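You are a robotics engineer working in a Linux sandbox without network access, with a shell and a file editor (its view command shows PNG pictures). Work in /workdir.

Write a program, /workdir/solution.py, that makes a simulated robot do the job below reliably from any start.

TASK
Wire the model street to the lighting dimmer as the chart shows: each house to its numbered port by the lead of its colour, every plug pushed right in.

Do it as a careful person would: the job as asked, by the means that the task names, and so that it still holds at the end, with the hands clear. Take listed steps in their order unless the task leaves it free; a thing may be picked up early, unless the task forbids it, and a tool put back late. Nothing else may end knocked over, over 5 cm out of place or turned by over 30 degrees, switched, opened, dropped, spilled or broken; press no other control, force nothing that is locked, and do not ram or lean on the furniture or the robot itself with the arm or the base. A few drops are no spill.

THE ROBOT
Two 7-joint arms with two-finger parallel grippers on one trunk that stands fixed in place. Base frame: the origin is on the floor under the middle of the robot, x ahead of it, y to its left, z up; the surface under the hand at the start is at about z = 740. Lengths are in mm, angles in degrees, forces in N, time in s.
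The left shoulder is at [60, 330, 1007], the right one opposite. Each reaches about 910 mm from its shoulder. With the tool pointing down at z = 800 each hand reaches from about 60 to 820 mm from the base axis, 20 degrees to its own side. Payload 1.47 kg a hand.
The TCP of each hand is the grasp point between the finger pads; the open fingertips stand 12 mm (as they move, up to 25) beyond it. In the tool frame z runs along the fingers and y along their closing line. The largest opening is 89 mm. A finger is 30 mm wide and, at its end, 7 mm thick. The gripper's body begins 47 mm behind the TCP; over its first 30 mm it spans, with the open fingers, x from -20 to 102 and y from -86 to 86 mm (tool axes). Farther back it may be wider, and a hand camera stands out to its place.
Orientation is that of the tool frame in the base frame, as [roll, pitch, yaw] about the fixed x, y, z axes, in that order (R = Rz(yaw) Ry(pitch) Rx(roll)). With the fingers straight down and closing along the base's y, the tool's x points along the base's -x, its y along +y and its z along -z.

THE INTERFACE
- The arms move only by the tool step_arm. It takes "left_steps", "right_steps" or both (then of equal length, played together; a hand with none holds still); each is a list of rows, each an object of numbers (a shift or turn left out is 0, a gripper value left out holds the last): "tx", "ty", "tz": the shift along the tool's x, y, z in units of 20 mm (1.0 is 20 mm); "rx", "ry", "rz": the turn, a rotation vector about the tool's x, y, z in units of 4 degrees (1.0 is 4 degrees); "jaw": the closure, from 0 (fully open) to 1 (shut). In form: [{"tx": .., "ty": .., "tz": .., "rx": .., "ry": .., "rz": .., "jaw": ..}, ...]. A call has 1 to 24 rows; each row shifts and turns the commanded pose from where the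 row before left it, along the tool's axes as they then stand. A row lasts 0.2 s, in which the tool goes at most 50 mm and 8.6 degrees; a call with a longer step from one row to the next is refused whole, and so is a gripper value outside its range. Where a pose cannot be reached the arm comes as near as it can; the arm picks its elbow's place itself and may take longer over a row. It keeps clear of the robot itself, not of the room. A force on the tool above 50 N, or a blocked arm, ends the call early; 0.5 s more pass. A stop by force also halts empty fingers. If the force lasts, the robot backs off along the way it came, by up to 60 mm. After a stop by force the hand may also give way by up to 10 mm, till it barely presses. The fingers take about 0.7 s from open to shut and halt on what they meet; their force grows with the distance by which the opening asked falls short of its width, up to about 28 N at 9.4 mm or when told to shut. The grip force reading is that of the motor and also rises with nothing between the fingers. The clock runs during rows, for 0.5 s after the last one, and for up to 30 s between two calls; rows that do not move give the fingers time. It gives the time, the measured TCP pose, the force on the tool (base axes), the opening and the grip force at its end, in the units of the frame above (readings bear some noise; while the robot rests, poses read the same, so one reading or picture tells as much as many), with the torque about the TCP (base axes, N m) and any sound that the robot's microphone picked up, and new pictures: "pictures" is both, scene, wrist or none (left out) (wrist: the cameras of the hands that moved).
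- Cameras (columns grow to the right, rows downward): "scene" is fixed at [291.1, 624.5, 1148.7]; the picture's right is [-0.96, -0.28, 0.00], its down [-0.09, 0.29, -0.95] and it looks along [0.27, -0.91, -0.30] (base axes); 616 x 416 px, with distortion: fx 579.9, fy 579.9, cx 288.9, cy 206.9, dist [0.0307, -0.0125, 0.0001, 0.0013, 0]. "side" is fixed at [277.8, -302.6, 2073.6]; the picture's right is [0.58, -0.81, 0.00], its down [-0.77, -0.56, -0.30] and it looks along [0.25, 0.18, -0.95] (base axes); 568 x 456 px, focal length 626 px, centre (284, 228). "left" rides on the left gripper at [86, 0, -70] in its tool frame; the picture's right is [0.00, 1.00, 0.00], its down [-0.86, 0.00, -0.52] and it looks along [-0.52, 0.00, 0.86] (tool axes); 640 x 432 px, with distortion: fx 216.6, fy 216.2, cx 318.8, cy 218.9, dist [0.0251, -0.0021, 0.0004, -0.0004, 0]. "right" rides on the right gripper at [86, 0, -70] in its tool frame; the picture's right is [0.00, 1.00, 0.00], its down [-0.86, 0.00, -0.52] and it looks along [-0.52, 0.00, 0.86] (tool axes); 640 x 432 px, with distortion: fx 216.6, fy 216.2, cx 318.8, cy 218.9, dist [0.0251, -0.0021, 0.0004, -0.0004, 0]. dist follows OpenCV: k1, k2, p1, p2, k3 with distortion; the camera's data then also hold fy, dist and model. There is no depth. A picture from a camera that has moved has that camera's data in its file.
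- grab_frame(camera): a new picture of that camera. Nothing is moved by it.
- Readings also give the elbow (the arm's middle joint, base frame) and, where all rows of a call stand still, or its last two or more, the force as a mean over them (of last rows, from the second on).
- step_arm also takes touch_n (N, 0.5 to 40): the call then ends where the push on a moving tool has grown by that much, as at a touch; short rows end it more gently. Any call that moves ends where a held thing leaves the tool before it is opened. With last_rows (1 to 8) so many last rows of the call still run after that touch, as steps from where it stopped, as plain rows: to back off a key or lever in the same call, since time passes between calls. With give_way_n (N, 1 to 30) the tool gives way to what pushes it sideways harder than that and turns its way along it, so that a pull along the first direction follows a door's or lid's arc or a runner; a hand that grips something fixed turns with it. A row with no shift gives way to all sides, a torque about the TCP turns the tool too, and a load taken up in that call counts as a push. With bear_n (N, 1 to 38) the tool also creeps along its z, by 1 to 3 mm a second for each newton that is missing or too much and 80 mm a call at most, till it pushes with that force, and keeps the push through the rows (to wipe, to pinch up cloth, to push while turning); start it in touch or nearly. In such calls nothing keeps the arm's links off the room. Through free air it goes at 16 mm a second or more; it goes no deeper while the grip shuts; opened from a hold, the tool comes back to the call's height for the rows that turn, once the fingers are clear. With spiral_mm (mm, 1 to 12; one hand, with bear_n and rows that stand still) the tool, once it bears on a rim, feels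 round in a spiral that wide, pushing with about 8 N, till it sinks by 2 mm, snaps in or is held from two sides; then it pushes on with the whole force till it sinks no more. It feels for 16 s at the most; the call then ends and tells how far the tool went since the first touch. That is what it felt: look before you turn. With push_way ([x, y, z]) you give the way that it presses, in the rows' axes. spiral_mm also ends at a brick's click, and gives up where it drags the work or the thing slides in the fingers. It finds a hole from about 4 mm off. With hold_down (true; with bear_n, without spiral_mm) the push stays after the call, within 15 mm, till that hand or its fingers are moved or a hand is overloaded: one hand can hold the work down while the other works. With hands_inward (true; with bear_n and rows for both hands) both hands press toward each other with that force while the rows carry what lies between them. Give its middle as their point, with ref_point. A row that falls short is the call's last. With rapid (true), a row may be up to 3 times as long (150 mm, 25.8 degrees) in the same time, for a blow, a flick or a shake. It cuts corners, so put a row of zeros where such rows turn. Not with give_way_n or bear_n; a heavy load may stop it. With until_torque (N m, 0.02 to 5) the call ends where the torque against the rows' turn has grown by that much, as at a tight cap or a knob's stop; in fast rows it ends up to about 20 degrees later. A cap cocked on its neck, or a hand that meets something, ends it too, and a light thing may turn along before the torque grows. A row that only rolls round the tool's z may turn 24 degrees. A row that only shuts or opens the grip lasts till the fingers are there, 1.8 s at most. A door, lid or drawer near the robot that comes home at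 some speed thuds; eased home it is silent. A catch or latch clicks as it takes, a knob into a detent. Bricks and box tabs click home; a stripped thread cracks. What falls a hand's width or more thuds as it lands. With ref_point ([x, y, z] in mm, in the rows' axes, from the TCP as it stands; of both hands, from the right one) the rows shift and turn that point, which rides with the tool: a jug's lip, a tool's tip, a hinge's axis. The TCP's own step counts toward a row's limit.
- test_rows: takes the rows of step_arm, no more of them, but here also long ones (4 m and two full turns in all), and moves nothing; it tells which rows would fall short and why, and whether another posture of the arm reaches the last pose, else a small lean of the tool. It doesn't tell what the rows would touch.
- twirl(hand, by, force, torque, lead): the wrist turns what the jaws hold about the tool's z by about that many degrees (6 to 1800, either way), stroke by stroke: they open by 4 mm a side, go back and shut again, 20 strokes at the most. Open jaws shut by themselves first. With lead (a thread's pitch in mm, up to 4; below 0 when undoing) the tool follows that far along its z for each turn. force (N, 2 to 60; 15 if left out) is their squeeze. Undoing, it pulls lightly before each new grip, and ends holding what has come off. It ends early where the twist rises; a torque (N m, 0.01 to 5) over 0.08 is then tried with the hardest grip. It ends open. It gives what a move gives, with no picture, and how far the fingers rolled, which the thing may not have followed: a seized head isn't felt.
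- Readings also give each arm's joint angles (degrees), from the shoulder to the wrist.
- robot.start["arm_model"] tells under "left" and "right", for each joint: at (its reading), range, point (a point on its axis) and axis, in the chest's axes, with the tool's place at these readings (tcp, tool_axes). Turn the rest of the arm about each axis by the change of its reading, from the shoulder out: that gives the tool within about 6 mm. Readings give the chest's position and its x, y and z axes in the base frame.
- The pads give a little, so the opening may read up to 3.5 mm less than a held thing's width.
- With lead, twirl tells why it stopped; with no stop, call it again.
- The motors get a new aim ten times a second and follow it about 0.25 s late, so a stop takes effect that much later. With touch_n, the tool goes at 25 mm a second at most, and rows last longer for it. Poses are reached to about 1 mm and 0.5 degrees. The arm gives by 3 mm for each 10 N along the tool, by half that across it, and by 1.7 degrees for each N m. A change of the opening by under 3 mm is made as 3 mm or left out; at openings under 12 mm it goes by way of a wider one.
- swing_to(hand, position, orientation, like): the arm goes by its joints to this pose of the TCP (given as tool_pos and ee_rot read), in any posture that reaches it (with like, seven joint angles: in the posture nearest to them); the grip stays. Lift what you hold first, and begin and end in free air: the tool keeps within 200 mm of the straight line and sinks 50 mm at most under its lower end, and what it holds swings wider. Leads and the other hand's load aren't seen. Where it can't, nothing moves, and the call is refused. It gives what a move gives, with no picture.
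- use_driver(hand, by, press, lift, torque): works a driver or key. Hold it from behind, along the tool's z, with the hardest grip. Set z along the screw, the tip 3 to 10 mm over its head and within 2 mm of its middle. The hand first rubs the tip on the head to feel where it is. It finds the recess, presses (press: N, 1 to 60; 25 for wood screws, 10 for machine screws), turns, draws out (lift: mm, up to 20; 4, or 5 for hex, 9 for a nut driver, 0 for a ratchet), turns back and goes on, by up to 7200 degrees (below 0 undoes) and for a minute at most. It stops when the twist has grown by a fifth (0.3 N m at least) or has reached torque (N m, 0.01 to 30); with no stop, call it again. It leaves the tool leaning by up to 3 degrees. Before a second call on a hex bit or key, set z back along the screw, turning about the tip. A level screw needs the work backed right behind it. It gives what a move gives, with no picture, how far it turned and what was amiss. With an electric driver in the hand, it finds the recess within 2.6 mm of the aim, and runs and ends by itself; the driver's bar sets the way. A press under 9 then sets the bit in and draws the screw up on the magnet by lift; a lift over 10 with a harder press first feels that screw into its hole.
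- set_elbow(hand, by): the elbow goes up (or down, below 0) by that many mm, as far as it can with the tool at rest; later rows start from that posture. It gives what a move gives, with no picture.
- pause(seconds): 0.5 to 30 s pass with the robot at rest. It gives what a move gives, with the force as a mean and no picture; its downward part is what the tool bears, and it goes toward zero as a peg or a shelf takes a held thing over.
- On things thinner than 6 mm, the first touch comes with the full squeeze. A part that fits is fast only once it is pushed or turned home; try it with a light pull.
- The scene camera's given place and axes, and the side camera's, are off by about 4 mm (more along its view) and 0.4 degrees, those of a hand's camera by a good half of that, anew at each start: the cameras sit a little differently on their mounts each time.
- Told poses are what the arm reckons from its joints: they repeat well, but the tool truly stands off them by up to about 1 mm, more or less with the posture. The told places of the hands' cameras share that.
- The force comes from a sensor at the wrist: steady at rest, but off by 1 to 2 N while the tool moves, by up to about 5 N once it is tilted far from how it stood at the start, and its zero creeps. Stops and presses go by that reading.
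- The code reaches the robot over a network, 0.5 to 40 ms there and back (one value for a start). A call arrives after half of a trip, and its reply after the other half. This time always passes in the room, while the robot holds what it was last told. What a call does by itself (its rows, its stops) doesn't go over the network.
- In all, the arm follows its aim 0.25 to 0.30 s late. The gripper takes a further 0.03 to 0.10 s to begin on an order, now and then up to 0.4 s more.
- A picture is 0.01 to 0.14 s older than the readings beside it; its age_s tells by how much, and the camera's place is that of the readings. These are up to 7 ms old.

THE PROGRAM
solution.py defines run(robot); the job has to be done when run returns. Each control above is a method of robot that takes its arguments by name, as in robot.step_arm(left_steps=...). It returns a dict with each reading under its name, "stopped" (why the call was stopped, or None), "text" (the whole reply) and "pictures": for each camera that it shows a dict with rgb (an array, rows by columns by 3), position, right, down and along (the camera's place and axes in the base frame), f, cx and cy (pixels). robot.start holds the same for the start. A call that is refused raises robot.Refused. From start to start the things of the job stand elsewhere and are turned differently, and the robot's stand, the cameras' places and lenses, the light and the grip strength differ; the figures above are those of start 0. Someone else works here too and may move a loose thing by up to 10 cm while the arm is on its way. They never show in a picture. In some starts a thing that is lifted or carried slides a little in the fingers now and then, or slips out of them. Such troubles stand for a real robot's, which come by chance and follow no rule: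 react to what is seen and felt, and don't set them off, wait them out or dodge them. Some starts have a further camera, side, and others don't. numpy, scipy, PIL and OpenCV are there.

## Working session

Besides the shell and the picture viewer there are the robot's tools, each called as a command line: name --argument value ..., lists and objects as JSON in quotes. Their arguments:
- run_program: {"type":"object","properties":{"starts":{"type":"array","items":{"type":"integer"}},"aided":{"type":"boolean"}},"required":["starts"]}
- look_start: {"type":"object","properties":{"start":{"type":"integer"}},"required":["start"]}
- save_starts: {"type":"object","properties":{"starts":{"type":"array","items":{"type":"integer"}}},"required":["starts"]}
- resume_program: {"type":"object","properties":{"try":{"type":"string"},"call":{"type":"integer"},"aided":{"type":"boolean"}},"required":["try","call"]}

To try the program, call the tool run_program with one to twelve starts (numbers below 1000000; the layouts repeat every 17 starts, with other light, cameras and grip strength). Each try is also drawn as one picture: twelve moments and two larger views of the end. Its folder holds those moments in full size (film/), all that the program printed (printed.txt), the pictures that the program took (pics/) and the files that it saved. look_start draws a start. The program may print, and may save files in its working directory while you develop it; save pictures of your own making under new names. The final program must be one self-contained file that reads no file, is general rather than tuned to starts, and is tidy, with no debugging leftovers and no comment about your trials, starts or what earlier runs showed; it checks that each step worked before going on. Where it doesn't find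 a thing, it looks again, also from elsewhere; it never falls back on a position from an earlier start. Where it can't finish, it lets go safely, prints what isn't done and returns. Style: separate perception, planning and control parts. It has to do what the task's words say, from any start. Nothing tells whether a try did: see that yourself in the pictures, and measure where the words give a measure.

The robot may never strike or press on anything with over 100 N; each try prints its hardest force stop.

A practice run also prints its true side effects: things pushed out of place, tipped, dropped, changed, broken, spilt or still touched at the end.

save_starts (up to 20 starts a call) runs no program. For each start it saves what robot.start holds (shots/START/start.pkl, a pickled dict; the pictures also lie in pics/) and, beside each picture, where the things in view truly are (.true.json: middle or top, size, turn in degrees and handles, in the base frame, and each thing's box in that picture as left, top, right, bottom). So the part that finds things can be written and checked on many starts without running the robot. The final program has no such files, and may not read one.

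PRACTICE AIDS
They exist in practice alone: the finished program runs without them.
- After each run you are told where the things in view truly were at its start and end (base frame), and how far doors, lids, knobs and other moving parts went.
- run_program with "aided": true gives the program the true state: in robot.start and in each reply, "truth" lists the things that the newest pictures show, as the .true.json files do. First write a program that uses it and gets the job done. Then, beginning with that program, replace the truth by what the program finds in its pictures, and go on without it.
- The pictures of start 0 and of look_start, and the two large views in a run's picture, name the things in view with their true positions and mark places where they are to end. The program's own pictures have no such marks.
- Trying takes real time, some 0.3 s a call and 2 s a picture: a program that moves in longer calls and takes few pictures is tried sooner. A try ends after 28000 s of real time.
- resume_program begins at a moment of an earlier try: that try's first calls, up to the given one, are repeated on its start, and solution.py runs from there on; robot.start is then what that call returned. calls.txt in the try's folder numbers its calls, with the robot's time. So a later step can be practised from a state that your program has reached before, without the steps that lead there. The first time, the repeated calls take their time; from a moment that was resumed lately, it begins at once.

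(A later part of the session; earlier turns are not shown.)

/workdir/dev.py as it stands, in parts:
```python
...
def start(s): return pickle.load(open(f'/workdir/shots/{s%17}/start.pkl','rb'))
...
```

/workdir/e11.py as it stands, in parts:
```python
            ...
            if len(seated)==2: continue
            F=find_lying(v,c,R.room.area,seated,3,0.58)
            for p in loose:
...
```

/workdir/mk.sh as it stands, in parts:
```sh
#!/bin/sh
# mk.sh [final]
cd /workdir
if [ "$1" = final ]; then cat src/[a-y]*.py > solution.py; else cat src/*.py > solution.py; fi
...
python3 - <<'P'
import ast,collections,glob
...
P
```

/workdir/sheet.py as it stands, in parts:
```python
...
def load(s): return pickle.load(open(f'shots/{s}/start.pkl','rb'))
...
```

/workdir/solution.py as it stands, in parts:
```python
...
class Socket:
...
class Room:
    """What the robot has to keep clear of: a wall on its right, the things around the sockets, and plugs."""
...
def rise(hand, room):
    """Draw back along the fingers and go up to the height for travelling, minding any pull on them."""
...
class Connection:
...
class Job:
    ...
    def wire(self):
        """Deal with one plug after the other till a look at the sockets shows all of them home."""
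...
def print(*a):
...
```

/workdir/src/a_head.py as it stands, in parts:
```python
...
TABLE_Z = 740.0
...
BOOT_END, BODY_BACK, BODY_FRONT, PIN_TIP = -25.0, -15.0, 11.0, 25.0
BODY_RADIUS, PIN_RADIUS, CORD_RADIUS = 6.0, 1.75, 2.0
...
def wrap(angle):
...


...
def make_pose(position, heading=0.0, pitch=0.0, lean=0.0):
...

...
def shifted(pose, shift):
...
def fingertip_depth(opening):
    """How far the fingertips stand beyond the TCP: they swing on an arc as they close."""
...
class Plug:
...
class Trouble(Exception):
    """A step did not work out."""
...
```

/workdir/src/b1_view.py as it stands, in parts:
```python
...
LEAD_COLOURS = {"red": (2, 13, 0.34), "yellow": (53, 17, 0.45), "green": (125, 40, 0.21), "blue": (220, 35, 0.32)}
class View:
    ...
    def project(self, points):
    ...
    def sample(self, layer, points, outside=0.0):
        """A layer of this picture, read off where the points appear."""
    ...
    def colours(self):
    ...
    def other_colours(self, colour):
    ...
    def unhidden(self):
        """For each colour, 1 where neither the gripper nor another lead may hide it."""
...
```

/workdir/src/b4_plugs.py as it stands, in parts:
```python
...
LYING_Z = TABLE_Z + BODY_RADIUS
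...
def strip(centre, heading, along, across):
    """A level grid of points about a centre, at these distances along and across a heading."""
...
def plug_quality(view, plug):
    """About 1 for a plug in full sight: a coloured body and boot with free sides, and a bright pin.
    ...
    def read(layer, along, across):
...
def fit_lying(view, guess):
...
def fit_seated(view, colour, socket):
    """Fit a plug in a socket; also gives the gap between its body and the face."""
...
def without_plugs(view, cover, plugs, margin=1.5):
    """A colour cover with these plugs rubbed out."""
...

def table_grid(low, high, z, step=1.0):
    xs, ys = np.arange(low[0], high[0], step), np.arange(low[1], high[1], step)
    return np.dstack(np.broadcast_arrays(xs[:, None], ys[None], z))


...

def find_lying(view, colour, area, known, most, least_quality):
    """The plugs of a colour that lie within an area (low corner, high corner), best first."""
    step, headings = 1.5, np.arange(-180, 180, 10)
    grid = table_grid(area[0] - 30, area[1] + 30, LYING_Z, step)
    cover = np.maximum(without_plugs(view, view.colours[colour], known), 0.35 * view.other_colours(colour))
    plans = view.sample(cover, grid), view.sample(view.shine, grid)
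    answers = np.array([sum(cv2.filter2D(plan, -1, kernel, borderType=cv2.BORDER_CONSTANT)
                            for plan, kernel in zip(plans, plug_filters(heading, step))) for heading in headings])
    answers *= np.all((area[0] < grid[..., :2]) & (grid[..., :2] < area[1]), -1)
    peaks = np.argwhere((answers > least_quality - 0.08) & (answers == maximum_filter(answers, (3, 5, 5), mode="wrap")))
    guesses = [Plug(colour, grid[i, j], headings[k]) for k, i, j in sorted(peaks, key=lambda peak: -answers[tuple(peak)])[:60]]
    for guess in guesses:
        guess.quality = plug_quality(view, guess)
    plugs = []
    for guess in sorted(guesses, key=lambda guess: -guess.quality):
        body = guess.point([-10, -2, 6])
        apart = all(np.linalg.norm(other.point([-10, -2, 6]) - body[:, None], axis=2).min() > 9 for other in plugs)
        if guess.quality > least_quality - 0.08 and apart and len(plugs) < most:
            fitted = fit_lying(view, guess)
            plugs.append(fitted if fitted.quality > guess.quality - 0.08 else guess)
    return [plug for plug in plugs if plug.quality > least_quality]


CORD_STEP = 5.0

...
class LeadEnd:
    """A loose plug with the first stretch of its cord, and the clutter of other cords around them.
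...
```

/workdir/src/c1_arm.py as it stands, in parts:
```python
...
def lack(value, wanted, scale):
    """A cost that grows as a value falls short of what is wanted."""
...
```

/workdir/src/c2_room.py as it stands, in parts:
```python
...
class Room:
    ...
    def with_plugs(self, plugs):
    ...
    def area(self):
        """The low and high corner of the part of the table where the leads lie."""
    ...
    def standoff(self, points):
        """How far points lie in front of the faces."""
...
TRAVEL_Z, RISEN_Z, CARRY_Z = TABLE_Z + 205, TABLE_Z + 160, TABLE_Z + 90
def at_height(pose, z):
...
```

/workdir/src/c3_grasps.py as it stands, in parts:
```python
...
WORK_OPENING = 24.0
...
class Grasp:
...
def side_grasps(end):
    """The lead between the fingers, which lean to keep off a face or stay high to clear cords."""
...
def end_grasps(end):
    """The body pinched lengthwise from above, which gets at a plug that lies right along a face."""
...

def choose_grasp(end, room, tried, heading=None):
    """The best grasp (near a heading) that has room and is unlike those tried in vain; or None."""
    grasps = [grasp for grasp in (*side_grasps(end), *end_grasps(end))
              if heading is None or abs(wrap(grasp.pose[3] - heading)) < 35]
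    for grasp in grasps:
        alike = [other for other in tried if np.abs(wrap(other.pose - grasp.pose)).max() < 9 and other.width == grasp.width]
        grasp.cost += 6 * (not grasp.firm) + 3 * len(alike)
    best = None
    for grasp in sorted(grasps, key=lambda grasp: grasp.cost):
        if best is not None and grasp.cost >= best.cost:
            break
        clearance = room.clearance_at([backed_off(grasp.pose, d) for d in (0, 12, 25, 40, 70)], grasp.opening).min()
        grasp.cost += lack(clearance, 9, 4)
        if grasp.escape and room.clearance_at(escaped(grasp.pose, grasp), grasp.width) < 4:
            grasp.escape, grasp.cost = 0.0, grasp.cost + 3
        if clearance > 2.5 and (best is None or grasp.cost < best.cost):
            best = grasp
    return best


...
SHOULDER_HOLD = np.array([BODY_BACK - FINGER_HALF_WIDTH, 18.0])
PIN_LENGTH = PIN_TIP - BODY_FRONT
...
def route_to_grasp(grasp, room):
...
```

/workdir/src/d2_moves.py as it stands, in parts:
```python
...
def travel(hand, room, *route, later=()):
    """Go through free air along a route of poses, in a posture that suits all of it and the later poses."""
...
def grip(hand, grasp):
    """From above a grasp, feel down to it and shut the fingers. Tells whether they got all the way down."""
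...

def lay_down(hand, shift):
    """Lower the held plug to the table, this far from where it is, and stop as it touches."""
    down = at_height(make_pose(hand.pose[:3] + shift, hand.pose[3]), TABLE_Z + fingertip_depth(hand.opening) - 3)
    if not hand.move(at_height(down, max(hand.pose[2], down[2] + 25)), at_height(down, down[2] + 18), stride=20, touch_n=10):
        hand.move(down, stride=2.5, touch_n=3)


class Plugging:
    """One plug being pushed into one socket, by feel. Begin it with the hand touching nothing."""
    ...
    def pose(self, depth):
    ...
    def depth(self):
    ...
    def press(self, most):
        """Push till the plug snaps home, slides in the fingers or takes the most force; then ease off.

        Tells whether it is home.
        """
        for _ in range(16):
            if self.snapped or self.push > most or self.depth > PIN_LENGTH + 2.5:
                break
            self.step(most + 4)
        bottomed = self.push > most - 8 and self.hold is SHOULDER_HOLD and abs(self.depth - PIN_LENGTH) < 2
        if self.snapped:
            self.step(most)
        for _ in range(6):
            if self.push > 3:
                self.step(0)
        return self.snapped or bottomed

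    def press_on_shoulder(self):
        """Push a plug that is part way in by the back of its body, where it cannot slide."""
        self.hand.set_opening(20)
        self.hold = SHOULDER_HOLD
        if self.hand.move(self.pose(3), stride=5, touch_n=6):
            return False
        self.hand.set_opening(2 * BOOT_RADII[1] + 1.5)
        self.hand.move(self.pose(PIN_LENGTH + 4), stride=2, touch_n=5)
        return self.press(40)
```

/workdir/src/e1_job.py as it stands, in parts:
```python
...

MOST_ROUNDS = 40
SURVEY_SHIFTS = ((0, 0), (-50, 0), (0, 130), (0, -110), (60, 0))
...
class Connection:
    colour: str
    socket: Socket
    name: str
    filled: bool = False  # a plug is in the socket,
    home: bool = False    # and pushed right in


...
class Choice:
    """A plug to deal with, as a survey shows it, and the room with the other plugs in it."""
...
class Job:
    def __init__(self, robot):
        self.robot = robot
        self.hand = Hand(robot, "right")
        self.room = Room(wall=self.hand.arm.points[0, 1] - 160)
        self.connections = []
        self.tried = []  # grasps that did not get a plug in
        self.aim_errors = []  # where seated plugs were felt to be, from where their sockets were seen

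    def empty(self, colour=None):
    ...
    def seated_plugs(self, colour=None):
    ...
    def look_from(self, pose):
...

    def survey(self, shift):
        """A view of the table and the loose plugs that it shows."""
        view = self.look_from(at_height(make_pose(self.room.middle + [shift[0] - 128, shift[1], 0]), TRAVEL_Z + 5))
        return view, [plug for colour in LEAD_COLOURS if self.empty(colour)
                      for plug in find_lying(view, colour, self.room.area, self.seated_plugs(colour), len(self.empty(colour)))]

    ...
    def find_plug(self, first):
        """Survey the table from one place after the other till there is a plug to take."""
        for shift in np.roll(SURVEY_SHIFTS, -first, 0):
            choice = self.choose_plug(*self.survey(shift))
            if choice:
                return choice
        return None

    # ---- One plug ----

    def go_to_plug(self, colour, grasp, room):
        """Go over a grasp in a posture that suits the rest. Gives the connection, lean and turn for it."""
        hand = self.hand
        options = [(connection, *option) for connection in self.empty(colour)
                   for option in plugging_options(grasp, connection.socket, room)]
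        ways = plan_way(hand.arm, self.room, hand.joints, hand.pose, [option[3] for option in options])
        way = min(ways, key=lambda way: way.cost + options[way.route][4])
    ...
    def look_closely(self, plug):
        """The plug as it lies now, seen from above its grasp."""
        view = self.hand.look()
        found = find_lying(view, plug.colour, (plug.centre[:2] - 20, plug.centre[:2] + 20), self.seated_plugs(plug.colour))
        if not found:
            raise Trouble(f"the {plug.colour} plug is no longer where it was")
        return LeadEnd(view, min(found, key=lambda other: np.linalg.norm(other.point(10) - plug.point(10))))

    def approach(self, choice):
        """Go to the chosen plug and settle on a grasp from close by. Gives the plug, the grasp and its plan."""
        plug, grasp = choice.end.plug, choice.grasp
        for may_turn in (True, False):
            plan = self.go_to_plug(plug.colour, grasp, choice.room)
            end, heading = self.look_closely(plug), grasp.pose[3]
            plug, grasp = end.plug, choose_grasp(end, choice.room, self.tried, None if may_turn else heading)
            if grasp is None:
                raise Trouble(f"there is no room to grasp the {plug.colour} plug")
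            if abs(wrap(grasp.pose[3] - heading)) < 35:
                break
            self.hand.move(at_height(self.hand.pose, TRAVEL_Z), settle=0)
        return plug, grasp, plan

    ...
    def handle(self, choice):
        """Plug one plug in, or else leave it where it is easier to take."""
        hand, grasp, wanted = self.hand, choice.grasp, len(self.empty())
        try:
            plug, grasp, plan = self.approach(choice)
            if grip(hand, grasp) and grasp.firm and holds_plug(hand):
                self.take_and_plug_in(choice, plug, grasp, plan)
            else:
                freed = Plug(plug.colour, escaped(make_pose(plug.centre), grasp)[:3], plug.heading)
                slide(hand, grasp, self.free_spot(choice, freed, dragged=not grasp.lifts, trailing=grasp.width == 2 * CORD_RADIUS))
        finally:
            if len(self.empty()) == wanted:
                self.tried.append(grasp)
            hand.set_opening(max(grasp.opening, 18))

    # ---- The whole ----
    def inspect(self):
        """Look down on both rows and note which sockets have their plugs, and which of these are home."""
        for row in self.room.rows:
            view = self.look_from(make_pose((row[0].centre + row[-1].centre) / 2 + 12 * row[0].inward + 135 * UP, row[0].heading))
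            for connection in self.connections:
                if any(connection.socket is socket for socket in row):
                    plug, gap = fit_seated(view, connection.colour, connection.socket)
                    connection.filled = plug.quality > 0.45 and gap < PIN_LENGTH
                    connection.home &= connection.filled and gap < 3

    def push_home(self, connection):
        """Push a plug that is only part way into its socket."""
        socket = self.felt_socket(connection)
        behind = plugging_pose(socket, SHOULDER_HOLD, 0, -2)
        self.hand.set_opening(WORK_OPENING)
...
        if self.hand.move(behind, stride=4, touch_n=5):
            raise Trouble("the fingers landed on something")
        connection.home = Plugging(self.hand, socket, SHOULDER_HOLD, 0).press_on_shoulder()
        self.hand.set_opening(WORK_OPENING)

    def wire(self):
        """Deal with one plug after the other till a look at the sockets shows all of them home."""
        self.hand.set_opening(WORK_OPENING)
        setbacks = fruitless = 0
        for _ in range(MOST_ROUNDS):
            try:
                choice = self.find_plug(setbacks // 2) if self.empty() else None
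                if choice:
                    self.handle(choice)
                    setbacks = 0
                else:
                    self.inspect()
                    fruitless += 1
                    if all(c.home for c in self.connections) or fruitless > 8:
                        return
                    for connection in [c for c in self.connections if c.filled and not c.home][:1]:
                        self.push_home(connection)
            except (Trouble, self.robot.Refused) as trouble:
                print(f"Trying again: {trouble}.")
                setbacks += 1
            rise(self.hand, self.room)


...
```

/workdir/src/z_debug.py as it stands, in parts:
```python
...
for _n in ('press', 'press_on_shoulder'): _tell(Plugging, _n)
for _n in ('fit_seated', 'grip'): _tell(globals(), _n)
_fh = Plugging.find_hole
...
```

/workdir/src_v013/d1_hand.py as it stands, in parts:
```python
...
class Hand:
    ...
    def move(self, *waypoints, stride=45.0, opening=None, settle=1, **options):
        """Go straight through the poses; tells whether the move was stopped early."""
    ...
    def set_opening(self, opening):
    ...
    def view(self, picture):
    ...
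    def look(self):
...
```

```bash
cd /workdir && cp -r src src_v017 && python3 - <<'E'
def sub(f,a,b):
    s=open(f).read(); assert s.count(a)==1,(f,a,s.count(a)); open(f,'w').write(s.replace(a,b))
f='src/b4_plugs.py'
s=open(f).read()
a=s.index('def find_lying'); b=s.index('CORD_STEP = 5.0')
s=s[:a]+'''def guess_lying(view, colour, area, known):
    """Rough places of plugs of a colour in an area (low corner, high corner), best first."""
    step, headings = 1.5, np.arange(-180, 180, 10)
    grid = table_grid(area[0] - 30, area[1] + 30, LYING_Z, step)
    cover = np.maximum(without_plugs(view, view.colours[colour], known), 0.35 * view.other_colours(colour))
    plans = view.sample(cover, grid), view.sample(view.shine, grid)
    answers = np.array([sum(cv2.filter2D(plan, -1, kernel, borderType=cv2.BORDER_CONSTANT)
                            for plan, kernel in zip(plans, plug_filters(heading, step))) for heading in headings])
    answers *= np.all((area[0] < grid[..., :2]) & (grid[..., :2] < area[1]), -1)
    peaks = np.argwhere((answers > 0.5) & (answers == maximum_filter(answers, (3, 5, 5), mode="wrap")))
    guesses = [Plug(colour, grid[i, j], headings[k]) for k, i, j in sorted(peaks, key=lambda peak: -answers[tuple(peak)])[:60]]
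    for guess in guesses:
        guess.quality = plug_quality(view, guess)
    return sorted(guesses, key=lambda guess: -guess.quality)


def apart(view, plug, others):
    """Whether the plug's body shows at another place of the picture than those of the others."""
    def body(of):
        return view.project(of.point([-10, -2, 6])) * view.depth(plug.centre) / view.focal[0]
    return all(np.linalg.norm(body(other) - body(plug)[:, None], axis=2).min() > 9 for other in others)


def may_be_buried(view, plug):
    """Whether a plug may lie here under cords: some of its colour shows, and little bare table."""
    body = strip(plug.centre, plug.heading, np.arange(BODY_BACK + 1, BODY_FRONT - 1), np.arange(-4, 5))
    own = view.sample(view.colours[plug.colour], body)
    return own.mean() > 0.04 and (view.sample(view.unhidden[plug.colour], body) * (1 - own)).mean() < 0.35


def find_lying(view, colour, area, seated, most, seen_before):
    """The loose plugs of a colour in an area; failing that, those seen before that cords may hide by now."""
    plugs = []
    for guess in guess_lying(view, colour, area, seated):
        if guess.quality > 0.5 and len(plugs) < most and apart(view, guess, seated + plugs):
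            fitted = fit_lying(view, guess)
            plug = fitted if fitted.quality > guess.quality - 0.08 else guess
            plugs += [plug] * bool(plug.quality > 0.58 and apart(view, plug, seated))
    for plug in seen_before:
        if plug.colour == colour and len(plugs) < most and apart(view, plug, plugs) and may_be_buried(view, plug):
            plugs.append(fit_lying(view, plug) if view.depth(plug.centre) < 200 else plug)
    return plugs


def cord_stretches(view, colour, area):
    """Points and headings on a lead's cord in an area, with a cost that is low where it lies straight and free."""
    grid = table_grid(*area, TABLE_Z + CORD_RADIUS, 3)
    points = grid[view.sample(view.colours[colour], grid) > 0.5]
    taken = np.maximum(view.colours[colour], 1 - view.unhidden[colour])
    for point in points:
        def mean(layer, across):
            return view.sample(layer, point + np.array([strip(0, h, np.arange(-15, 16, 3), across).reshape(-1, 3) for h in headings])).mean(1)

        headings = np.arange(-180, 0, 15)
        costs = 10 * (1 - mean(view.colours[colour], [0])) + 40 * mean(taken, [-16, -13, -10, -7, 7, 10, 13, 16])
        yield point, headings[costs.argmin()], costs.min()


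'''+s[b:]
open(f,'w').write(s)
sub(f,'''    points = grid[view.sample(view.colours[colour], grid) > 0.5]
    taken = np.maximum(view.colours[colour], 1 - view.unhidden[colour])
    for point in points:
        def mean(layer, across):
            return view.sample(layer, point + np.array([strip(0, h, np.arange(-15, 16, 3), across).reshape(-1, 3) for h in headings])).mean(1)

        headings = np.arange(-180, 0, 15)
        costs = 10 * (1 - mean(view.colours[colour], [0])) + 40 * mean(taken, [-16, -13, -10, -7, 7, 10, 13, 16])
        yield point, headings[costs.argmin()], costs.min()
''','''    own, headings = view.colours[colour], np.arange(-180, 0, 15)
    taken = np.maximum(own, 1 - view.unhidden[colour])
    middle, sides = (np.array([strip(0, heading, np.arange(-15, 16, 3), across).reshape(-1, 3) for heading in headings])
                     for across in ([0], [-16, -13, -10, -7, 7, 10, 13, 16]))
    for point in grid[view.sample(own, grid) > 0.5]:
        costs = 10 * (1 - view.sample(own, point + middle).mean(1)) + 40 * view.sample(taken, point + sides).mean(1)
        yield point, headings[costs.argmin()], costs.min()
''')
sub(f,'''            plugs += [plug] * bool(plug.quality > 0.58 and apart(view, plug, seated))
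''','''            if plug.quality > 0.58 and apart(view, plug, seated):
                plugs.append(plug)
''')
f='src/c3_grasps.py'
sub(f,'''def choose_grasp(end, room, tried, heading=None):
    """The best grasp (near a heading) that has room and is unlike those tried in vain; or None."""
    grasps = [grasp for grasp in (*side_grasps(end), *end_grasps(end))
              if heading is None or abs(wrap(grasp.pose[3] - heading)) < 35]
''','''def plug_grasps(end):
    return [*side_grasps(end), *end_grasps(end)]


def cord_grasps(view, colour, area, anchors):
    """Pinches of a lead anywhere on its cord, best far from where it is plugged in."""
    z = TABLE_Z + fingertip_depth(2 * CORD_RADIUS)
    return [Grasp(at_height(make_pose(point, heading), z), 20, 2 * CORD_RADIUS,
                  cost + sum(lack(np.linalg.norm(point - anchor.centre), 280, 60) for anchor in anchors))
            for point, heading, cost in cord_stretches(view, colour, area)]


def choose_grasp(grasps, room, tried, heading=None):
    """The best grasp (near a heading) that has room and is unlike those tried in vain; or None."""
    grasps = [grasp for grasp in grasps if heading is None or abs(wrap(grasp.pose[3] - heading)) < 35]
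''')
f='src/d2_moves.py'
sub(f,'''def lay_down(hand, shift):''','''def draw_out(hand, room):
    """Lift a pinched cord high, so that its loose end comes out from wherever it is, and lay it on the open table."""
    top = at_height(hand.pose, RISEN_Z - 10)
    hand.move(top, shifted(top, min(0, room.standoff(top[:3]) - 200) * room.inward), stride=20, touch_n=6)
    hand.move(at_height(hand.pose, TABLE_Z + 50), stride=20, touch_n=10)


def lay_down(hand, shift):''')
sub(f,'''        for _ in range(16):
            if self.snapped or self.push > most or self.depth > PIN_LENGTH + 2.5:
                break
            self.step(most + 4)
        bottomed = self.push > most - 8 and self.hold is SHOULDER_HOLD and abs(self.depth - PIN_LENGTH) < 2
''','''        for _ in range(12):
            if self.snapped or self.push > most or self.depth > PIN_LENGTH + 2.5:
                break
            self.step(most + 4)
        bottomed = self.hold is SHOULDER_HOLD and self.push > 25 and abs(self.depth - PIN_LENGTH) < 2.7
''')
sub(f,'self.press(40)','self.press(38)')
f='src/e1_job.py'
sub(f,'''    home: bool = False    # and pushed right in
''','''    home: bool = False    # and pushed right in,
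    firmed: bool = False  # which a second push has borne out
''')
sub(f,'''        self.tried = []  #''','''        self.loose = []  # the plugs on the table, as last seen
        self.tried = []  #''')
s=open(f).read()
a=s.index('    def survey(self'); b=s.index('    # ---- One plug')
s=s[:a]+'''    def survey(self, turn):
        """A view of the table, from another place at each turn."""
        ahead, aside = SURVEY_SHIFTS[turn % len(SURVEY_SHIFTS)]
        return self.look_from(at_height(make_pose(self.room.middle + [ahead - 128, aside, 0]), TRAVEL_Z + 5))

    def choose_plug(self, view):
        """The plug to take next: those near the faces before cords cover them, and one lead after the other."""
        self.loose = [plug for colour in LEAD_COLOURS if self.empty(colour) for plug in
                      find_lying(view, colour, self.room.area, self.seated_plugs(colour), len(self.empty(colour)), self.loose)]
        best, least = None, np.inf
        for plug in sorted(self.loose, key=lambda plug: self.room.standoff(plug.centre)):
            setbacks = sum(np.linalg.norm((grasp.pose[:3] - plug.centre)[:2]) < 20 for grasp in self.tried)
            cost = min(self.room.standoff(plug.centre), 120) / 8 + 5 * len(self.empty(plug.colour))
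            cost += 2 * setbacks + min(4, lack(plug.quality, 0.8, 0.15))
            if cost < least and setbacks < 5:
                end = LeadEnd(view, plug)
                room = self.room.with_plugs(self.seated_plugs() + [other for other in self.loose if other is not plug])
                grasp = choose_grasp(plug_grasps(end), room, self.tried)
                if grasp and cost + 0.4 * grasp.cost < least:
                    best, least = Choice(end, room, grasp), cost + 0.4 * grasp.cost
        return best

    def find_plug(self, first):
        """Survey the table from one place after the other till there is a plug to take."""
        for turn in range(first, first + len(SURVEY_SHIFTS)):
            choice = self.choose_plug(self.survey(turn))
            if choice:
                return choice
        return None

    def free_lead(self, colour, turn):
        """Bring out a plug that can't be seen or got at, by its cord."""
        hand, anchors, room = self.hand, self.seated_plugs(colour), self.room.with_plugs(self.seated_plugs())
        grasp = choose_grasp(cord_grasps(self.survey(turn), colour, room.area, anchors), room, self.tried)
        if grasp:
            route = route_to_grasp(grasp, room)
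            travel(hand, self.room, *route[:2], later=route[2:])
            grasp = choose_grasp(cord_grasps(hand.look(), colour, around(grasp.pose, 25), anchors), room, self.tried, grasp.pose[3])
        if not grasp:
            raise Trouble(f"the {colour} cord lies free nowhere")
        self.tried.append(grasp)
        grip(hand, grasp)
        draw_out(hand, room)

'''+s[b:]
open(f,'w').write(s)
sub(f,'''        found = find_lying(view, plug.colour, (plug.centre[:2] - 20, plug.centre[:2] + 20), self.seated_plugs(plug.colour))
''','''        found = find_lying(view, plug.colour, around(plug.centre, 20), self.seated_plugs(plug.colour), 2, [plug])
''')
sub(f,'choose_grasp(end, choice.room,','choose_grasp(plug_grasps(end), choice.room,')
sub(f,'''                self.tried.append(grasp)
            hand.set_opening(max(grasp.opening, 18))
''','''                self.tried.append(grasp)
            hand.set_opening(max(grasp.opening, 18))
''')
sub(f,'''            for connection in self.connections:
                if any(connection.socket is socket for socket in row):
                    plug, gap = fit_seated(view, connection.colour, connection.socket)
                    connection.filled = plug.quality > 0.45 and gap < PIN_LENGTH
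                    connection.home &= connection.filled and gap < 3
''','''            fits = [(c, *fit_seated(view, c.colour, c.socket)) for c in self.connections if any(c.socket is s for s in row)]
            usual_gap = np.clip(np.median([gap * connection.home for connection, _, gap in fits]), -2.5, 2.5)
            for connection, plug, gap in fits:
                connection.filled = plug.quality > 0.45 and gap < PIN_LENGTH
                connection.home &= connection.filled and (gap < usual_gap + 3 or connection.firmed)
''')
sub(f,'''        connection.home = Plugging(self.hand, socket, SHOULDER_HOLD, 0).press_on_shoulder()
        self.hand.set_opening(WORK_OPENING)
''','''        connection.home = connection.firmed = Plugging(self.hand, socket, SHOULDER_HOLD, 0).press_on_shoulder()

    def set_right(self, turn):
        """With no plug in reach on the table: check the sockets, and see to one that is amiss."""
        lacking = self.empty()
        self.inspect()
        part_way = [c for c in self.connections if c.filled and not c.home]
        lacking = [c for c in lacking if not c.filled]
        try:
            if part_way:
                self.push_home(part_way[turn % len(part_way)])
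            elif lacking:
                self.free_lead(lacking[turn % len(lacking)].colour, turn)
        finally:
            self.hand.set_opening(WORK_OPENING)
''')
sub(f,'''        setbacks = fruitless = 0
''','''        setbacks = checks = 0
''')
sub(f,'''                    self.inspect()
                    fruitless += 1
                    if all(c.home for c in self.connections) or fruitless > 8:
                        return
                    for connection in [c for c in self.connections if c.filled and not c.home][:1]:
                        self.push_home(connection)
''','''                    lacking, checks = self.empty(), checks + 1
                    self.inspect()
                    if all(c.home for c in self.connections) or checks > MOST_CHECKS:
                        return
                    self.set_right([c for c in lacking if not c.filled], checks - 1)
''')
sub(f,'''    def set_right(self, turn):
        """With no plug in reach on the table: check the sockets, and see to one that is amiss."""
        lacking = self.empty()
        self.inspect()
        part_way = [c for c in self.connections if c.filled and not c.home]
        lacking = [c for c in lacking if not c.filled]
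''','''    def set_right(self, lacking, turn):
        """Push home a plug that is part way in, or else go after one that is lacking and was not found."""
        part_way = [c for c in self.connections if c.filled and not c.home]
''')
sub(f,'MOST_ROUNDS = 40','MOST_ROUNDS, MOST_CHECKS = 45, 10')
sub('src/b4_plugs.py','''def table_grid(''','''def around(point, reach):
    """The square area about a point, as its low and high corner."""
    return point[:2] - reach, point[:2] + reach


def table_grid(''')
sub('e11.py','seated,3,0.58)','seated,3,[])')
s=open('src/z_debug.py').read()
s=s.replace("('fit_seated', 'grip')","('fit_seated', 'grip', 'draw_out')")
open('src/z_debug.py','w').write(s)
E
./mk.sh; grep -n "survey\|grab" runs/017_start21/calls.txt | head -0; grep -nE "pic 2[3-7] " -B1 runs/017_start21/trace.txt | cut -c1-60; timeout 500 python3 mock.py 013 10 5 12 2>&1 | tail -3; grep -E "Error|draw_out" /tmp/mock/trace.txt | head
```

```text
186-   . travel 340.2 [540.4, -190.4, 948.8, -0.1, -0.0, 0.3
187:   pic 23 survey
--
190-   . go_to_plug 345.5 [461.5, -124.5, 834.7, -82.5, -0.3
191:   pic 24 look_closely
--
198-   . carry 368.8 [614.7, -292.9, 792.6, 0.1, -0.2, -10.0
199:   pic 25 staged
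--
212-   . travel 386.2 [541.2, -191.2, 949.7, 0.1, -0.2, -0.3
213:   pic 26 survey
--
215-   . travel 388.3 [491.0, -191.5, 950.0, 0.0, -0.0, 0.3]
216:   pic 27 survey
Not done: the yellow lead's plug in its port.
```

```bash
cd /workdir && cat > res.sh <<'E'
#!/bin/sh
# res.sh RUN START 'python statements run with job before wire()'
cd /workdir; ./mk.sh
cat >> solution.py <<P

def _run(robot):
    S=_pickle.load(open('/workdir/shots/$(($2 % 17))/start.pkl','rb')); j=_pickle.load(open('/workdir/runs/$1_start$2/job.pkl','rb'))
    for k in ('arm_model','chest position','chest axes'): robot.start.setdefault(k,S[k])
    job=Job(robot); rows=[[Socket(c,h) for c,h in r] for r in j['rows']]; job.room=Room(j['wall'],rows); job.hand.mount,job.hand.white=j['mount'],j['white']
    job.connections=[Connection(k,min(job.room.sockets,key=lambda s:np.linalg.norm(s.centre-c)),k) for k,c,h,home in j['conn']]
    for c in job.connections: c.home=True
    job.hand.set_opening(24); rise(job.hand,job.room); job.inspect()
    $3
    job.wire(); print([c.name for c in job.connections if not c.home])
P
E
chmod +x res.sh; grep " 386.2 " runs/017_start21/calls.txt; ./res.sh 017 21 'pass'
```

```text
184 386.2 s step_arm
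185 386.2 s grab_frame
```

```bash
cd /workdir && ls && cat res.sh mk.sh && wc -l src/*.py && tail -30 solution.py
```

```text
__pycache__
dev.py
e1.py
e10.py
e11.py
e12.py
e13.py
e2.py
e3.py
e4.py
e5.py
e6.py
e7.py
e8.py
fcal.py
geo.py
kin.py
lay.py
lst.py
mk.sh
mock.py
pics
res.sh
runs
sh.py
sheet.py
sheet2.py
shots
show.py
sm.py
snap.py
solution.py
src
src_v013
src_v017
start0
t.py
tr.sh
v
x1.py
x2.py
xlib.py
#!/bin/sh
# res.sh RUN START 'python statements run with job before wire()'
cd /workdir; ./mk.sh
cat >> solution.py <<P

def _run(robot):
    S=_pickle.load(open('/workdir/shots/$(($2 % 17))/start.pkl','rb')); j=_pickle.load(open('/workdir/runs/$1_start$2/job.pkl','rb'))
    for k in ('arm_model','chest position','chest axes'): robot.start.setdefault(k,S[k])
    job=Job(robot); rows=[[Socket(c,h) for c,h in r] for r in j['rows']]; job.room=Room(j['wall'],rows); job.hand.mount,job.hand.white=j['mount'],j['white']
    job.connections=[Connection(k,min(job.room.sockets,key=lambda s:np.linalg.norm(s.centre-c)),k) for k,c,h,home in j['conn']]
    for c in job.connections: c.home=True
    job.hand.set_opening(24); rise(job.hand,job.room); job.inspect()
    $3
    job.wire(); print([c.name for c in job.connections if not c.home])
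P
#!/bin/sh
# mk.sh [final]
cd /workdir
if [ "$1" = final ]; then cat src/[a-y]*.py > solution.py; else cat src/*.py > solution.py; fi
python3 -m py_compile solution.py && (python3 -m pyflakes solution.py 2>/dev/null; true)
python3 - <<'P'
import ast,collections,glob
src=''.join(open(f).read() for f in sorted(glob.glob('/workdir/src/[a-y]*.py'))); t=ast.parse(src); names=[]
for n in t.body:
    if isinstance(n,(ast.FunctionDef,ast.ClassDef)): names.append(n.name)
    elif isinstance(n,ast.Assign): names+=[x.id for y in n.targets for x in ast.walk(y) if isinstance(x,ast.Name)]
d=[k for k,v in collections.Counter(names).items() if v>1]
if d: print('DUPLICATES',d)
used=collections.Counter([x.id for x in ast.walk(t) if isinstance(x,ast.Name) and isinstance(x.ctx,ast.Load)]+[x.attr for x in ast.walk(t) if isinstance(x,ast.Attribute)])
meth=[m.name for n in t.body if isinstance(n,ast.ClassDef) for m in n.body if isinstance(m,ast.FunctionDef) and not m.name.startswith('__')]
u=[n for n in names+meth if not used[n] and n!='run']
if u: print('UNUSED',u)
P
  145 src/a_head.py
  144 src/b1_view.py
   88 src/b2_sockets.py
  122 src/b3_chart.py
  239 src/b4_plugs.py
   83 src/c1_arm.py
  107 src/c2_room.py
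  196 src/c3_grasps.py
   79 src/d1_hand.py
  168 src/d2_moves.py
  296 src/e1_job.py
   76 src/z_debug.py
 1743 total
                ex = [l[:90] for l in g['text'].split('\n') if not l.startswith(('time_s', 'left', 'right', 'chest', 'stopped', 'truth', 'stops so far')) and l.strip()]
                if 'out of reach' in g['text']: ex.append('OUT OF REACH')
                st = (g['stopped'] or ''); st = 'TOUCH' if 'as was asked' in st else st[st.find(':') + 1:][:60]
                _say('  ', 'SWING' if name == 'swing_to' else '.', who[0], g['time_s'], _r(p), 'F', np.round(g['right_wrist_force']).astype(int).tolist(), 'g', g['right_grasp_force'], 'op', g['right_opening'],
                      'q', np.round(g['right_joint angles']).astype(int).tolist(), st, ex or '')
            return g
        return call
_run = run
def run(robot):
    t = _time.process_time()
    try:
        _run(_Spy(robot))
    except Exception:
        _say(_tb.format_exc()); _b.print(_tb.format_exc()[-400:])
    finally:
        _pickle.dump(_LOG, open('log.pkl', 'wb'))
        j = _JOB[0]
        _pickle.dump(dict(mount=j.hand.mount, white=j.hand.white, wall=j.room.wall, rows=[[(s.centre, s.heading) for s in r] for r in j.room.rows],
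                          conn=[(c.colour, c.socket.centre, c.socket.heading, c.home) for c in j.connections]), open('job.pkl', 'wb'))
        _say('cpu', round(_time.process_time() - t, 1))

def _run(robot):
    S=_pickle.load(open('/workdir/shots/4/start.pkl','rb')); j=_pickle.load(open('/workdir/runs/017_start21/job.pkl','rb'))
    for k in ('arm_model','chest position','chest axes'): robot.start.setdefault(k,S[k])
    job=Job(robot); rows=[[Socket(c,h) for c,h in r] for r in j['rows']]; job.room=Room(j['wall'],rows); job.hand.mount,job.hand.white=j['mount'],j['white']
    job.connections=[Connection(k,min(job.room.sockets,key=lambda s:np.linalg.norm(s.centre-c)),k) for k,c,h,home in j['conn']]
    for c in job.connections: c.home=True
    job.hand.set_opening(24); rise(job.hand,job.room); job.inspect()
    pass
    job.wire(); print([c.name for c in job.connections if not c.home])
```

```bash
cd /workdir && cat src/e1_job.py
```

```text
# ======================================================================================
# The job
# ======================================================================================

MOST_ROUNDS, MOST_CHECKS = 45, 10
SURVEY_SHIFTS = ((0, 0), (-50, 0), (0, 130), (0, -110), (60, 0))


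@dataclass
class Connection:
    colour: str
    socket: Socket
    name: str
    filled: bool = False  # a plug is in the socket,
    home: bool = False    # and pushed right in,
    firmed: bool = False  # which a second push has borne out


@dataclass
class Choice:
    """A plug to deal with, as a survey shows it, and the room with the other plugs in it."""
    end: LeadEnd
    room: Room
    grasp: Grasp


class Job:
    def __init__(self, robot):
        self.robot = robot
        self.hand = Hand(robot, "right")
        self.room = Room(wall=self.hand.arm.points[0, 1] - 160)
        self.connections = []
        self.loose = []  # the plugs on the table, as last seen
        self.tried = []  # grasps that did not get a plug in
        self.aim_errors = []  # where seated plugs were felt to be, from where their sockets were seen

    def empty(self, colour=None):
        return [c for c in self.connections if not c.filled and colour in (None, c.colour)]

    def seated_plugs(self, colour=None):
        return [c.socket.plug(c.colour) for c in self.connections if c.filled and colour in (None, c.colour)]

    def look_from(self, pose):
        travel(self.hand, self.room, pose)
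        return self.hand.look()

    # ---- Before the wiring ----

    def park_other_hand(self):
        other = Hand(self.robot, "left")
        other.move(make_pose([260, 310, 990], 5), settle=0)
        self.hand.state = other.state

    def find_sockets(self):
        """Look over the table till both rows of sockets show; gives the views of them."""
        hand, pictures = self.hand, []
        for x, y in ((540, -170), (500, -70), (500, -270), (580, -170)):
            for pose in (make_pose([x, y, TABLE_Z + 220], 0, 12), make_pose([x, y, TABLE_Z + 165], 0, 30)):
                travel(hand, self.room, pose)
                pictures.append(hand.picture())
            hand.mount = calibrate_mount([hand.view(picture) for picture in pictures])
            views = [hand.view(picture) for picture in pictures]
            rows = find_socket_rows(views)
            if rows:
                rows = [refine_row(row, views) for row in rows]
                self.room = Room(rows[-1][-1].centre[1] - 150, rows)
                hand.white = table_white(views[0], self.room.sockets)
                return views
        raise Trouble("the sockets were not found")

    def read_wiring(self, views):
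        """Read the labels from close by and the chart from above, from new places till both are clear."""
        for aside, chart_z in ((0, 275), (12, 245), (-12, 305), (25, 275)):
            for row in self.room.rows:
                middle = (row[0].centre + row[-1].centre) / 2 + aside * row[0].left
                views.append(self.look_from(make_pose(middle - 56 * row[0].inward + 80 * UP, row[0].heading, 28)))
            self.room = Room(self.room.wall, [refine_row(row, views) for row in self.room.rows])
            self.hand.move(at_height(self.hand.pose, TRAVEL_Z), settle=0)
            texts = read_chart(self.look_from(make_pose(self.room.middle + [10, 4 * aside, chart_z], 0, 42)))
            wiring = texts and find_wiring(texts, self.room.rows, views)
            if wiring:
                self.connections = [Connection(colour, socket, f"the {colour} lead's plug in its {place}")
                                    for colour, ends in wiring.items() for socket, place in zip(ends, ("house", "port"))]
                return
        raise Trouble("the chart could not be read")

    # ---- Choosing a plug ----

    def survey(self, turn):
        """A view of the table, from another place at each turn."""
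        ahead, aside = SURVEY_SHIFTS[turn % len(SURVEY_SHIFTS)]
        return self.look_from(at_height(make_pose(self.room.middle + [ahead - 128, aside, 0]), TRAVEL_Z + 5))

    def choose_plug(self, view):
        """The plug to take next: those near the faces before cords cover them, and one lead after the other."""
        self.loose = [plug for colour in LEAD_COLOURS if self.empty(colour) for plug in
                      find_lying(view, colour, self.room.area, self.seated_plugs(colour), len(self.empty(colour)), self.loose)]
        best, least = None, np.inf
        for plug in sorted(self.loose, key=lambda plug: self.room.standoff(plug.centre)):
            setbacks = sum(np.linalg.norm((grasp.pose[:3] - plug.centre)[:2]) < 20 for grasp in self.tried)
            cost = min(self.room.standoff(plug.centre), 120) / 8 + 5 * len(self.empty(plug.colour))
            cost += 2 * setbacks + min(4, lack(plug.quality, 0.8, 0.15))
            if cost < least and setbacks < 5:
                end = LeadEnd(view, plug)
                room = self.room.with_plugs(self.seated_plugs() + [other for other in self.loose if other is not plug])
                grasp = choose_grasp(plug_grasps(end), room, self.tried)
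                if grasp and cost + 0.4 * grasp.cost < least:
                    best, least = Choice(end, room, grasp), cost + 0.4 * grasp.cost
        return best

    def find_plug(self, first):
        """Survey the table from one place after the other till there is a plug to take."""
        for turn in range(first, first + len(SURVEY_SHIFTS)):
            choice = self.choose_plug(self.survey(turn))
            if choice:
                return choice
        return None

    def free_lead(self, colour, turn):
        """Bring out a plug that can't be seen or got at, by its cord."""
        hand, anchors, room = self.hand, self.seated_plugs(colour), self.room.with_plugs(self.seated_plugs())
        grasp = choose_grasp(cord_grasps(self.survey(turn), colour, room.area, anchors), room, self.tried)
        if grasp:
            route = route_to_grasp(grasp, room)
            travel(hand, self.room, *route[:2], later=route[2:])
            grasp = choose_grasp(cord_grasps(hand.look(), colour, around(grasp.pose, 25), anchors), room, self.tried, grasp.pose[3])
        if not grasp:
            raise Trouble(f"the {colour} cord lies free nowhere")
        self.tried.append(grasp)
        grip(hand, grasp)
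        draw_out(hand, room)

    # ---- One plug ----

    def go_to_plug(self, colour, grasp, room):
        """Go over a grasp in a posture that suits the rest. Gives the connection, lean and turn for it."""
        hand = self.hand
        options = [(connection, *option) for connection in self.empty(colour)
                   for option in plugging_options(grasp, connection.socket, room)]
        ways = plan_way(hand.arm, self.room, hand.joints, hand.pose, [option[3] for option in options])
        way = min(ways, key=lambda way: way.cost + options[way.route][4])
        connection, lean, turn, route, _ = options[way.route]
        take_way(hand, way, route[0])
        if hand.move(route[1], settle=2):
            raise Trouble("the arm met something on its way")
        return connection, lean, turn

    def look_closely(self, plug):
        """The plug as it lies now, seen from above its grasp."""
        view = self.hand.look()
        found = find_lying(view, plug.colour, around(plug.centre, 20), self.seated_plugs(plug.colour), 2, [plug])
        if not found:
            raise Trouble(f"the {plug.colour} plug is no longer where it was")
        return LeadEnd(view, min(found, key=lambda other: np.linalg.norm(other.point(10) - plug.point(10))))

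    def approach(self, choice):
        """Go to the chosen plug and settle on a grasp from close by. Gives the plug, the grasp and its plan."""
        plug, grasp = choice.end.plug, choice.grasp
        for may_turn in (True, False):
            plan = self.go_to_plug(plug.colour, grasp, choice.room)
            end, heading = self.look_closely(plug), grasp.pose[3]
            plug, grasp = end.plug, choose_grasp(plug_grasps(end), choice.room, self.tried, None if may_turn else heading)
            if grasp is None:
                raise Trouble(f"there is no room to grasp the {plug.colour} plug")
            if abs(wrap(grasp.pose[3] - heading)) < 35:
                break
            self.hand.move(at_height(self.hand.pose, TRAVEL_Z), settle=0)
        return plug, grasp, plan

    def felt_socket(self, connection):
        error = np.clip(np.median(self.aim_errors, 0), -3, 3) if self.aim_errors else 0
        return Socket(connection.socket.centre + error, connection.socket.heading)

    def plug_in(self, connection, hold, lean, turn):
        """Carry the lifted plug to its socket and push it home."""
        hand, socket = self.hand, self.felt_socket(connection)
        stage = staging_pose(socket, lean, hand.pose[3] + turn)
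        carry(hand, hand.pose, stage, make_pose(plugging_pose(socket, hold, lean, -20)[:3], *stage[3:]))
        plugging = Plugging(hand, socket, hold, lean)
        try:
            plugging.find_hole()
        except Trouble:
            hand.move(shifted(hand.pose, -45 * socket.inward), stride=5, touch_n=8)
            raise
        connection.filled = True
        connection.home = plugging.press(30)
        if connection.home:
            self.aim_errors.append(plugging.tip - PIN_LENGTH * socket.inward - connection.socket.centre)
        else:
            connection.home = plugging.press_on_shoulder()

    def free_spot(self, choice, plug, **manner):
        anchors = [seated.centre for seated in self.seated_plugs(plug.colour)]
        return shift_to_free_spot(choice.end, plug, choice.room, anchors[0] if anchors else None, **manner)

    def take_and_plug_in(self, choice, plug, grasp, plan):
        """With the plug gripped firmly: plug it in, or else lay it down again."""
        hand = self.hand
        x, _, z = (plug.centre - hand.pose[:3]) @ hand.axes
        try:
            freed = escaped(shifted(hand.pose, UP), grasp)
            carry(hand, freed, *lifting_poses(freed, self.room))
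            self.plug_in(plan[0], np.array([x, z]), *plan[1:])
        except Trouble:
            if holds_plug(hand):
                held = Plug(plug.colour, hand.pose[:3] + hand.axes @ [x, 0, z], hand.pose[3])
                lay_down(hand, self.free_spot(choice, held))
            raise

    def handle(self, choice):
        """Plug one plug in, or else leave it where it is easier to take."""
        hand, grasp, wanted = self.hand, choice.grasp, len(self.empty())
        try:
            plug, grasp, plan = self.approach(choice)
            if grip(hand, grasp) and grasp.firm and holds_plug(hand):
                self.take_and_plug_in(choice, plug, grasp, plan)
            else:
                freed = Plug(plug.colour, escaped(make_pose(plug.centre), grasp)[:3], plug.heading)
                slide(hand, grasp, self.free_spot(choice, freed, dragged=not grasp.lifts, trailing=grasp.width == 2 * CORD_RADIUS))
        finally:
            if len(self.empty()) == wanted:
                self.tried.append(grasp)
            hand.set_opening(max(grasp.opening, 18))

    # ---- The whole ----

    def inspect(self):
        """Look down on both rows and note which sockets have their plugs, and which of these are home."""
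        for row in self.room.rows:
            view = self.look_from(make_pose((row[0].centre + row[-1].centre) / 2 + 12 * row[0].inward + 135 * UP, row[0].heading))
            fits = [(c, *fit_seated(view, c.colour, c.socket)) for c in self.connections if any(c.socket is s for s in row)]
            usual_gap = np.clip(np.median([gap * connection.home for connection, _, gap in fits]), -2.5, 2.5)
            for connection, plug, gap in fits:
                connection.filled = plug.quality > 0.45 and gap < PIN_LENGTH
                connection.home &= connection.filled and (gap < usual_gap + 3 or connection.firmed)

    def push_home(self, connection):
        """Push a plug that is only part way into its socket."""
        socket = self.felt_socket(connection)
        behind = plugging_pose(socket, SHOULDER_HOLD, 0, -2)
        self.hand.set_opening(WORK_OPENING)
        travel(self.hand, self.room, at_height(behind, TRAVEL_Z), at_height(behind, CARRY_Z + 10),
               later=[behind, *rising_poses(behind, self.room)])
        if self.hand.move(behind, stride=4, touch_n=5):
            raise Trouble("the fingers landed on something")
        connection.home = connection.firmed = Plugging(self.hand, socket, SHOULDER_HOLD, 0).press_on_shoulder()

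    def set_right(self, lacking, turn):
        """Push home a plug that is part way in, or else go after one that is lacking and was not found."""
        part_way = [c for c in self.connections if c.filled and not c.home]
        try:
            if part_way:
                self.push_home(part_way[turn % len(part_way)])
            elif lacking:
                self.free_lead(lacking[turn % len(lacking)].colour, turn)
        finally:
            self.hand.set_opening(WORK_OPENING)

    def wire(self):
        """Deal with one plug after the other till a look at the sockets shows all of them home."""
        self.hand.set_opening(WORK_OPENING)
        setbacks = checks = 0
        for _ in range(MOST_ROUNDS):
            try:
                choice = self.find_plug(setbacks // 2) if self.empty() else None
                if choice:
                    self.handle(choice)
                    setbacks = 0
                else:
                    lacking, checks = self.empty(), checks + 1
                    self.inspect()
                    if all(c.home for c in self.connections) or checks > MOST_CHECKS:
                        return
                    self.set_right([c for c in lacking if not c.filled], checks - 1)
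            except (Trouble, self.robot.Refused) as trouble:
                print(f"Trying again: {trouble}.")
                setbacks += 1
            rise(self.hand, self.room)


def run(robot):
    job = Job(robot)
    try:
        job.park_other_hand()
        job.read_wiring(job.find_sockets())
        job.wire()
    except (Trouble, Stuck, robot.Refused) as trouble:
        print(f"Giving up: {trouble}.")
        job.hand.set_opening(max(job.hand.opening, WORK_OPENING))
    if not job.connections:
        print("Not done: none of the wiring.")
    for connection in job.connections:
        if not connection.home:
            print(f"Not done: {connection.name}.")
```

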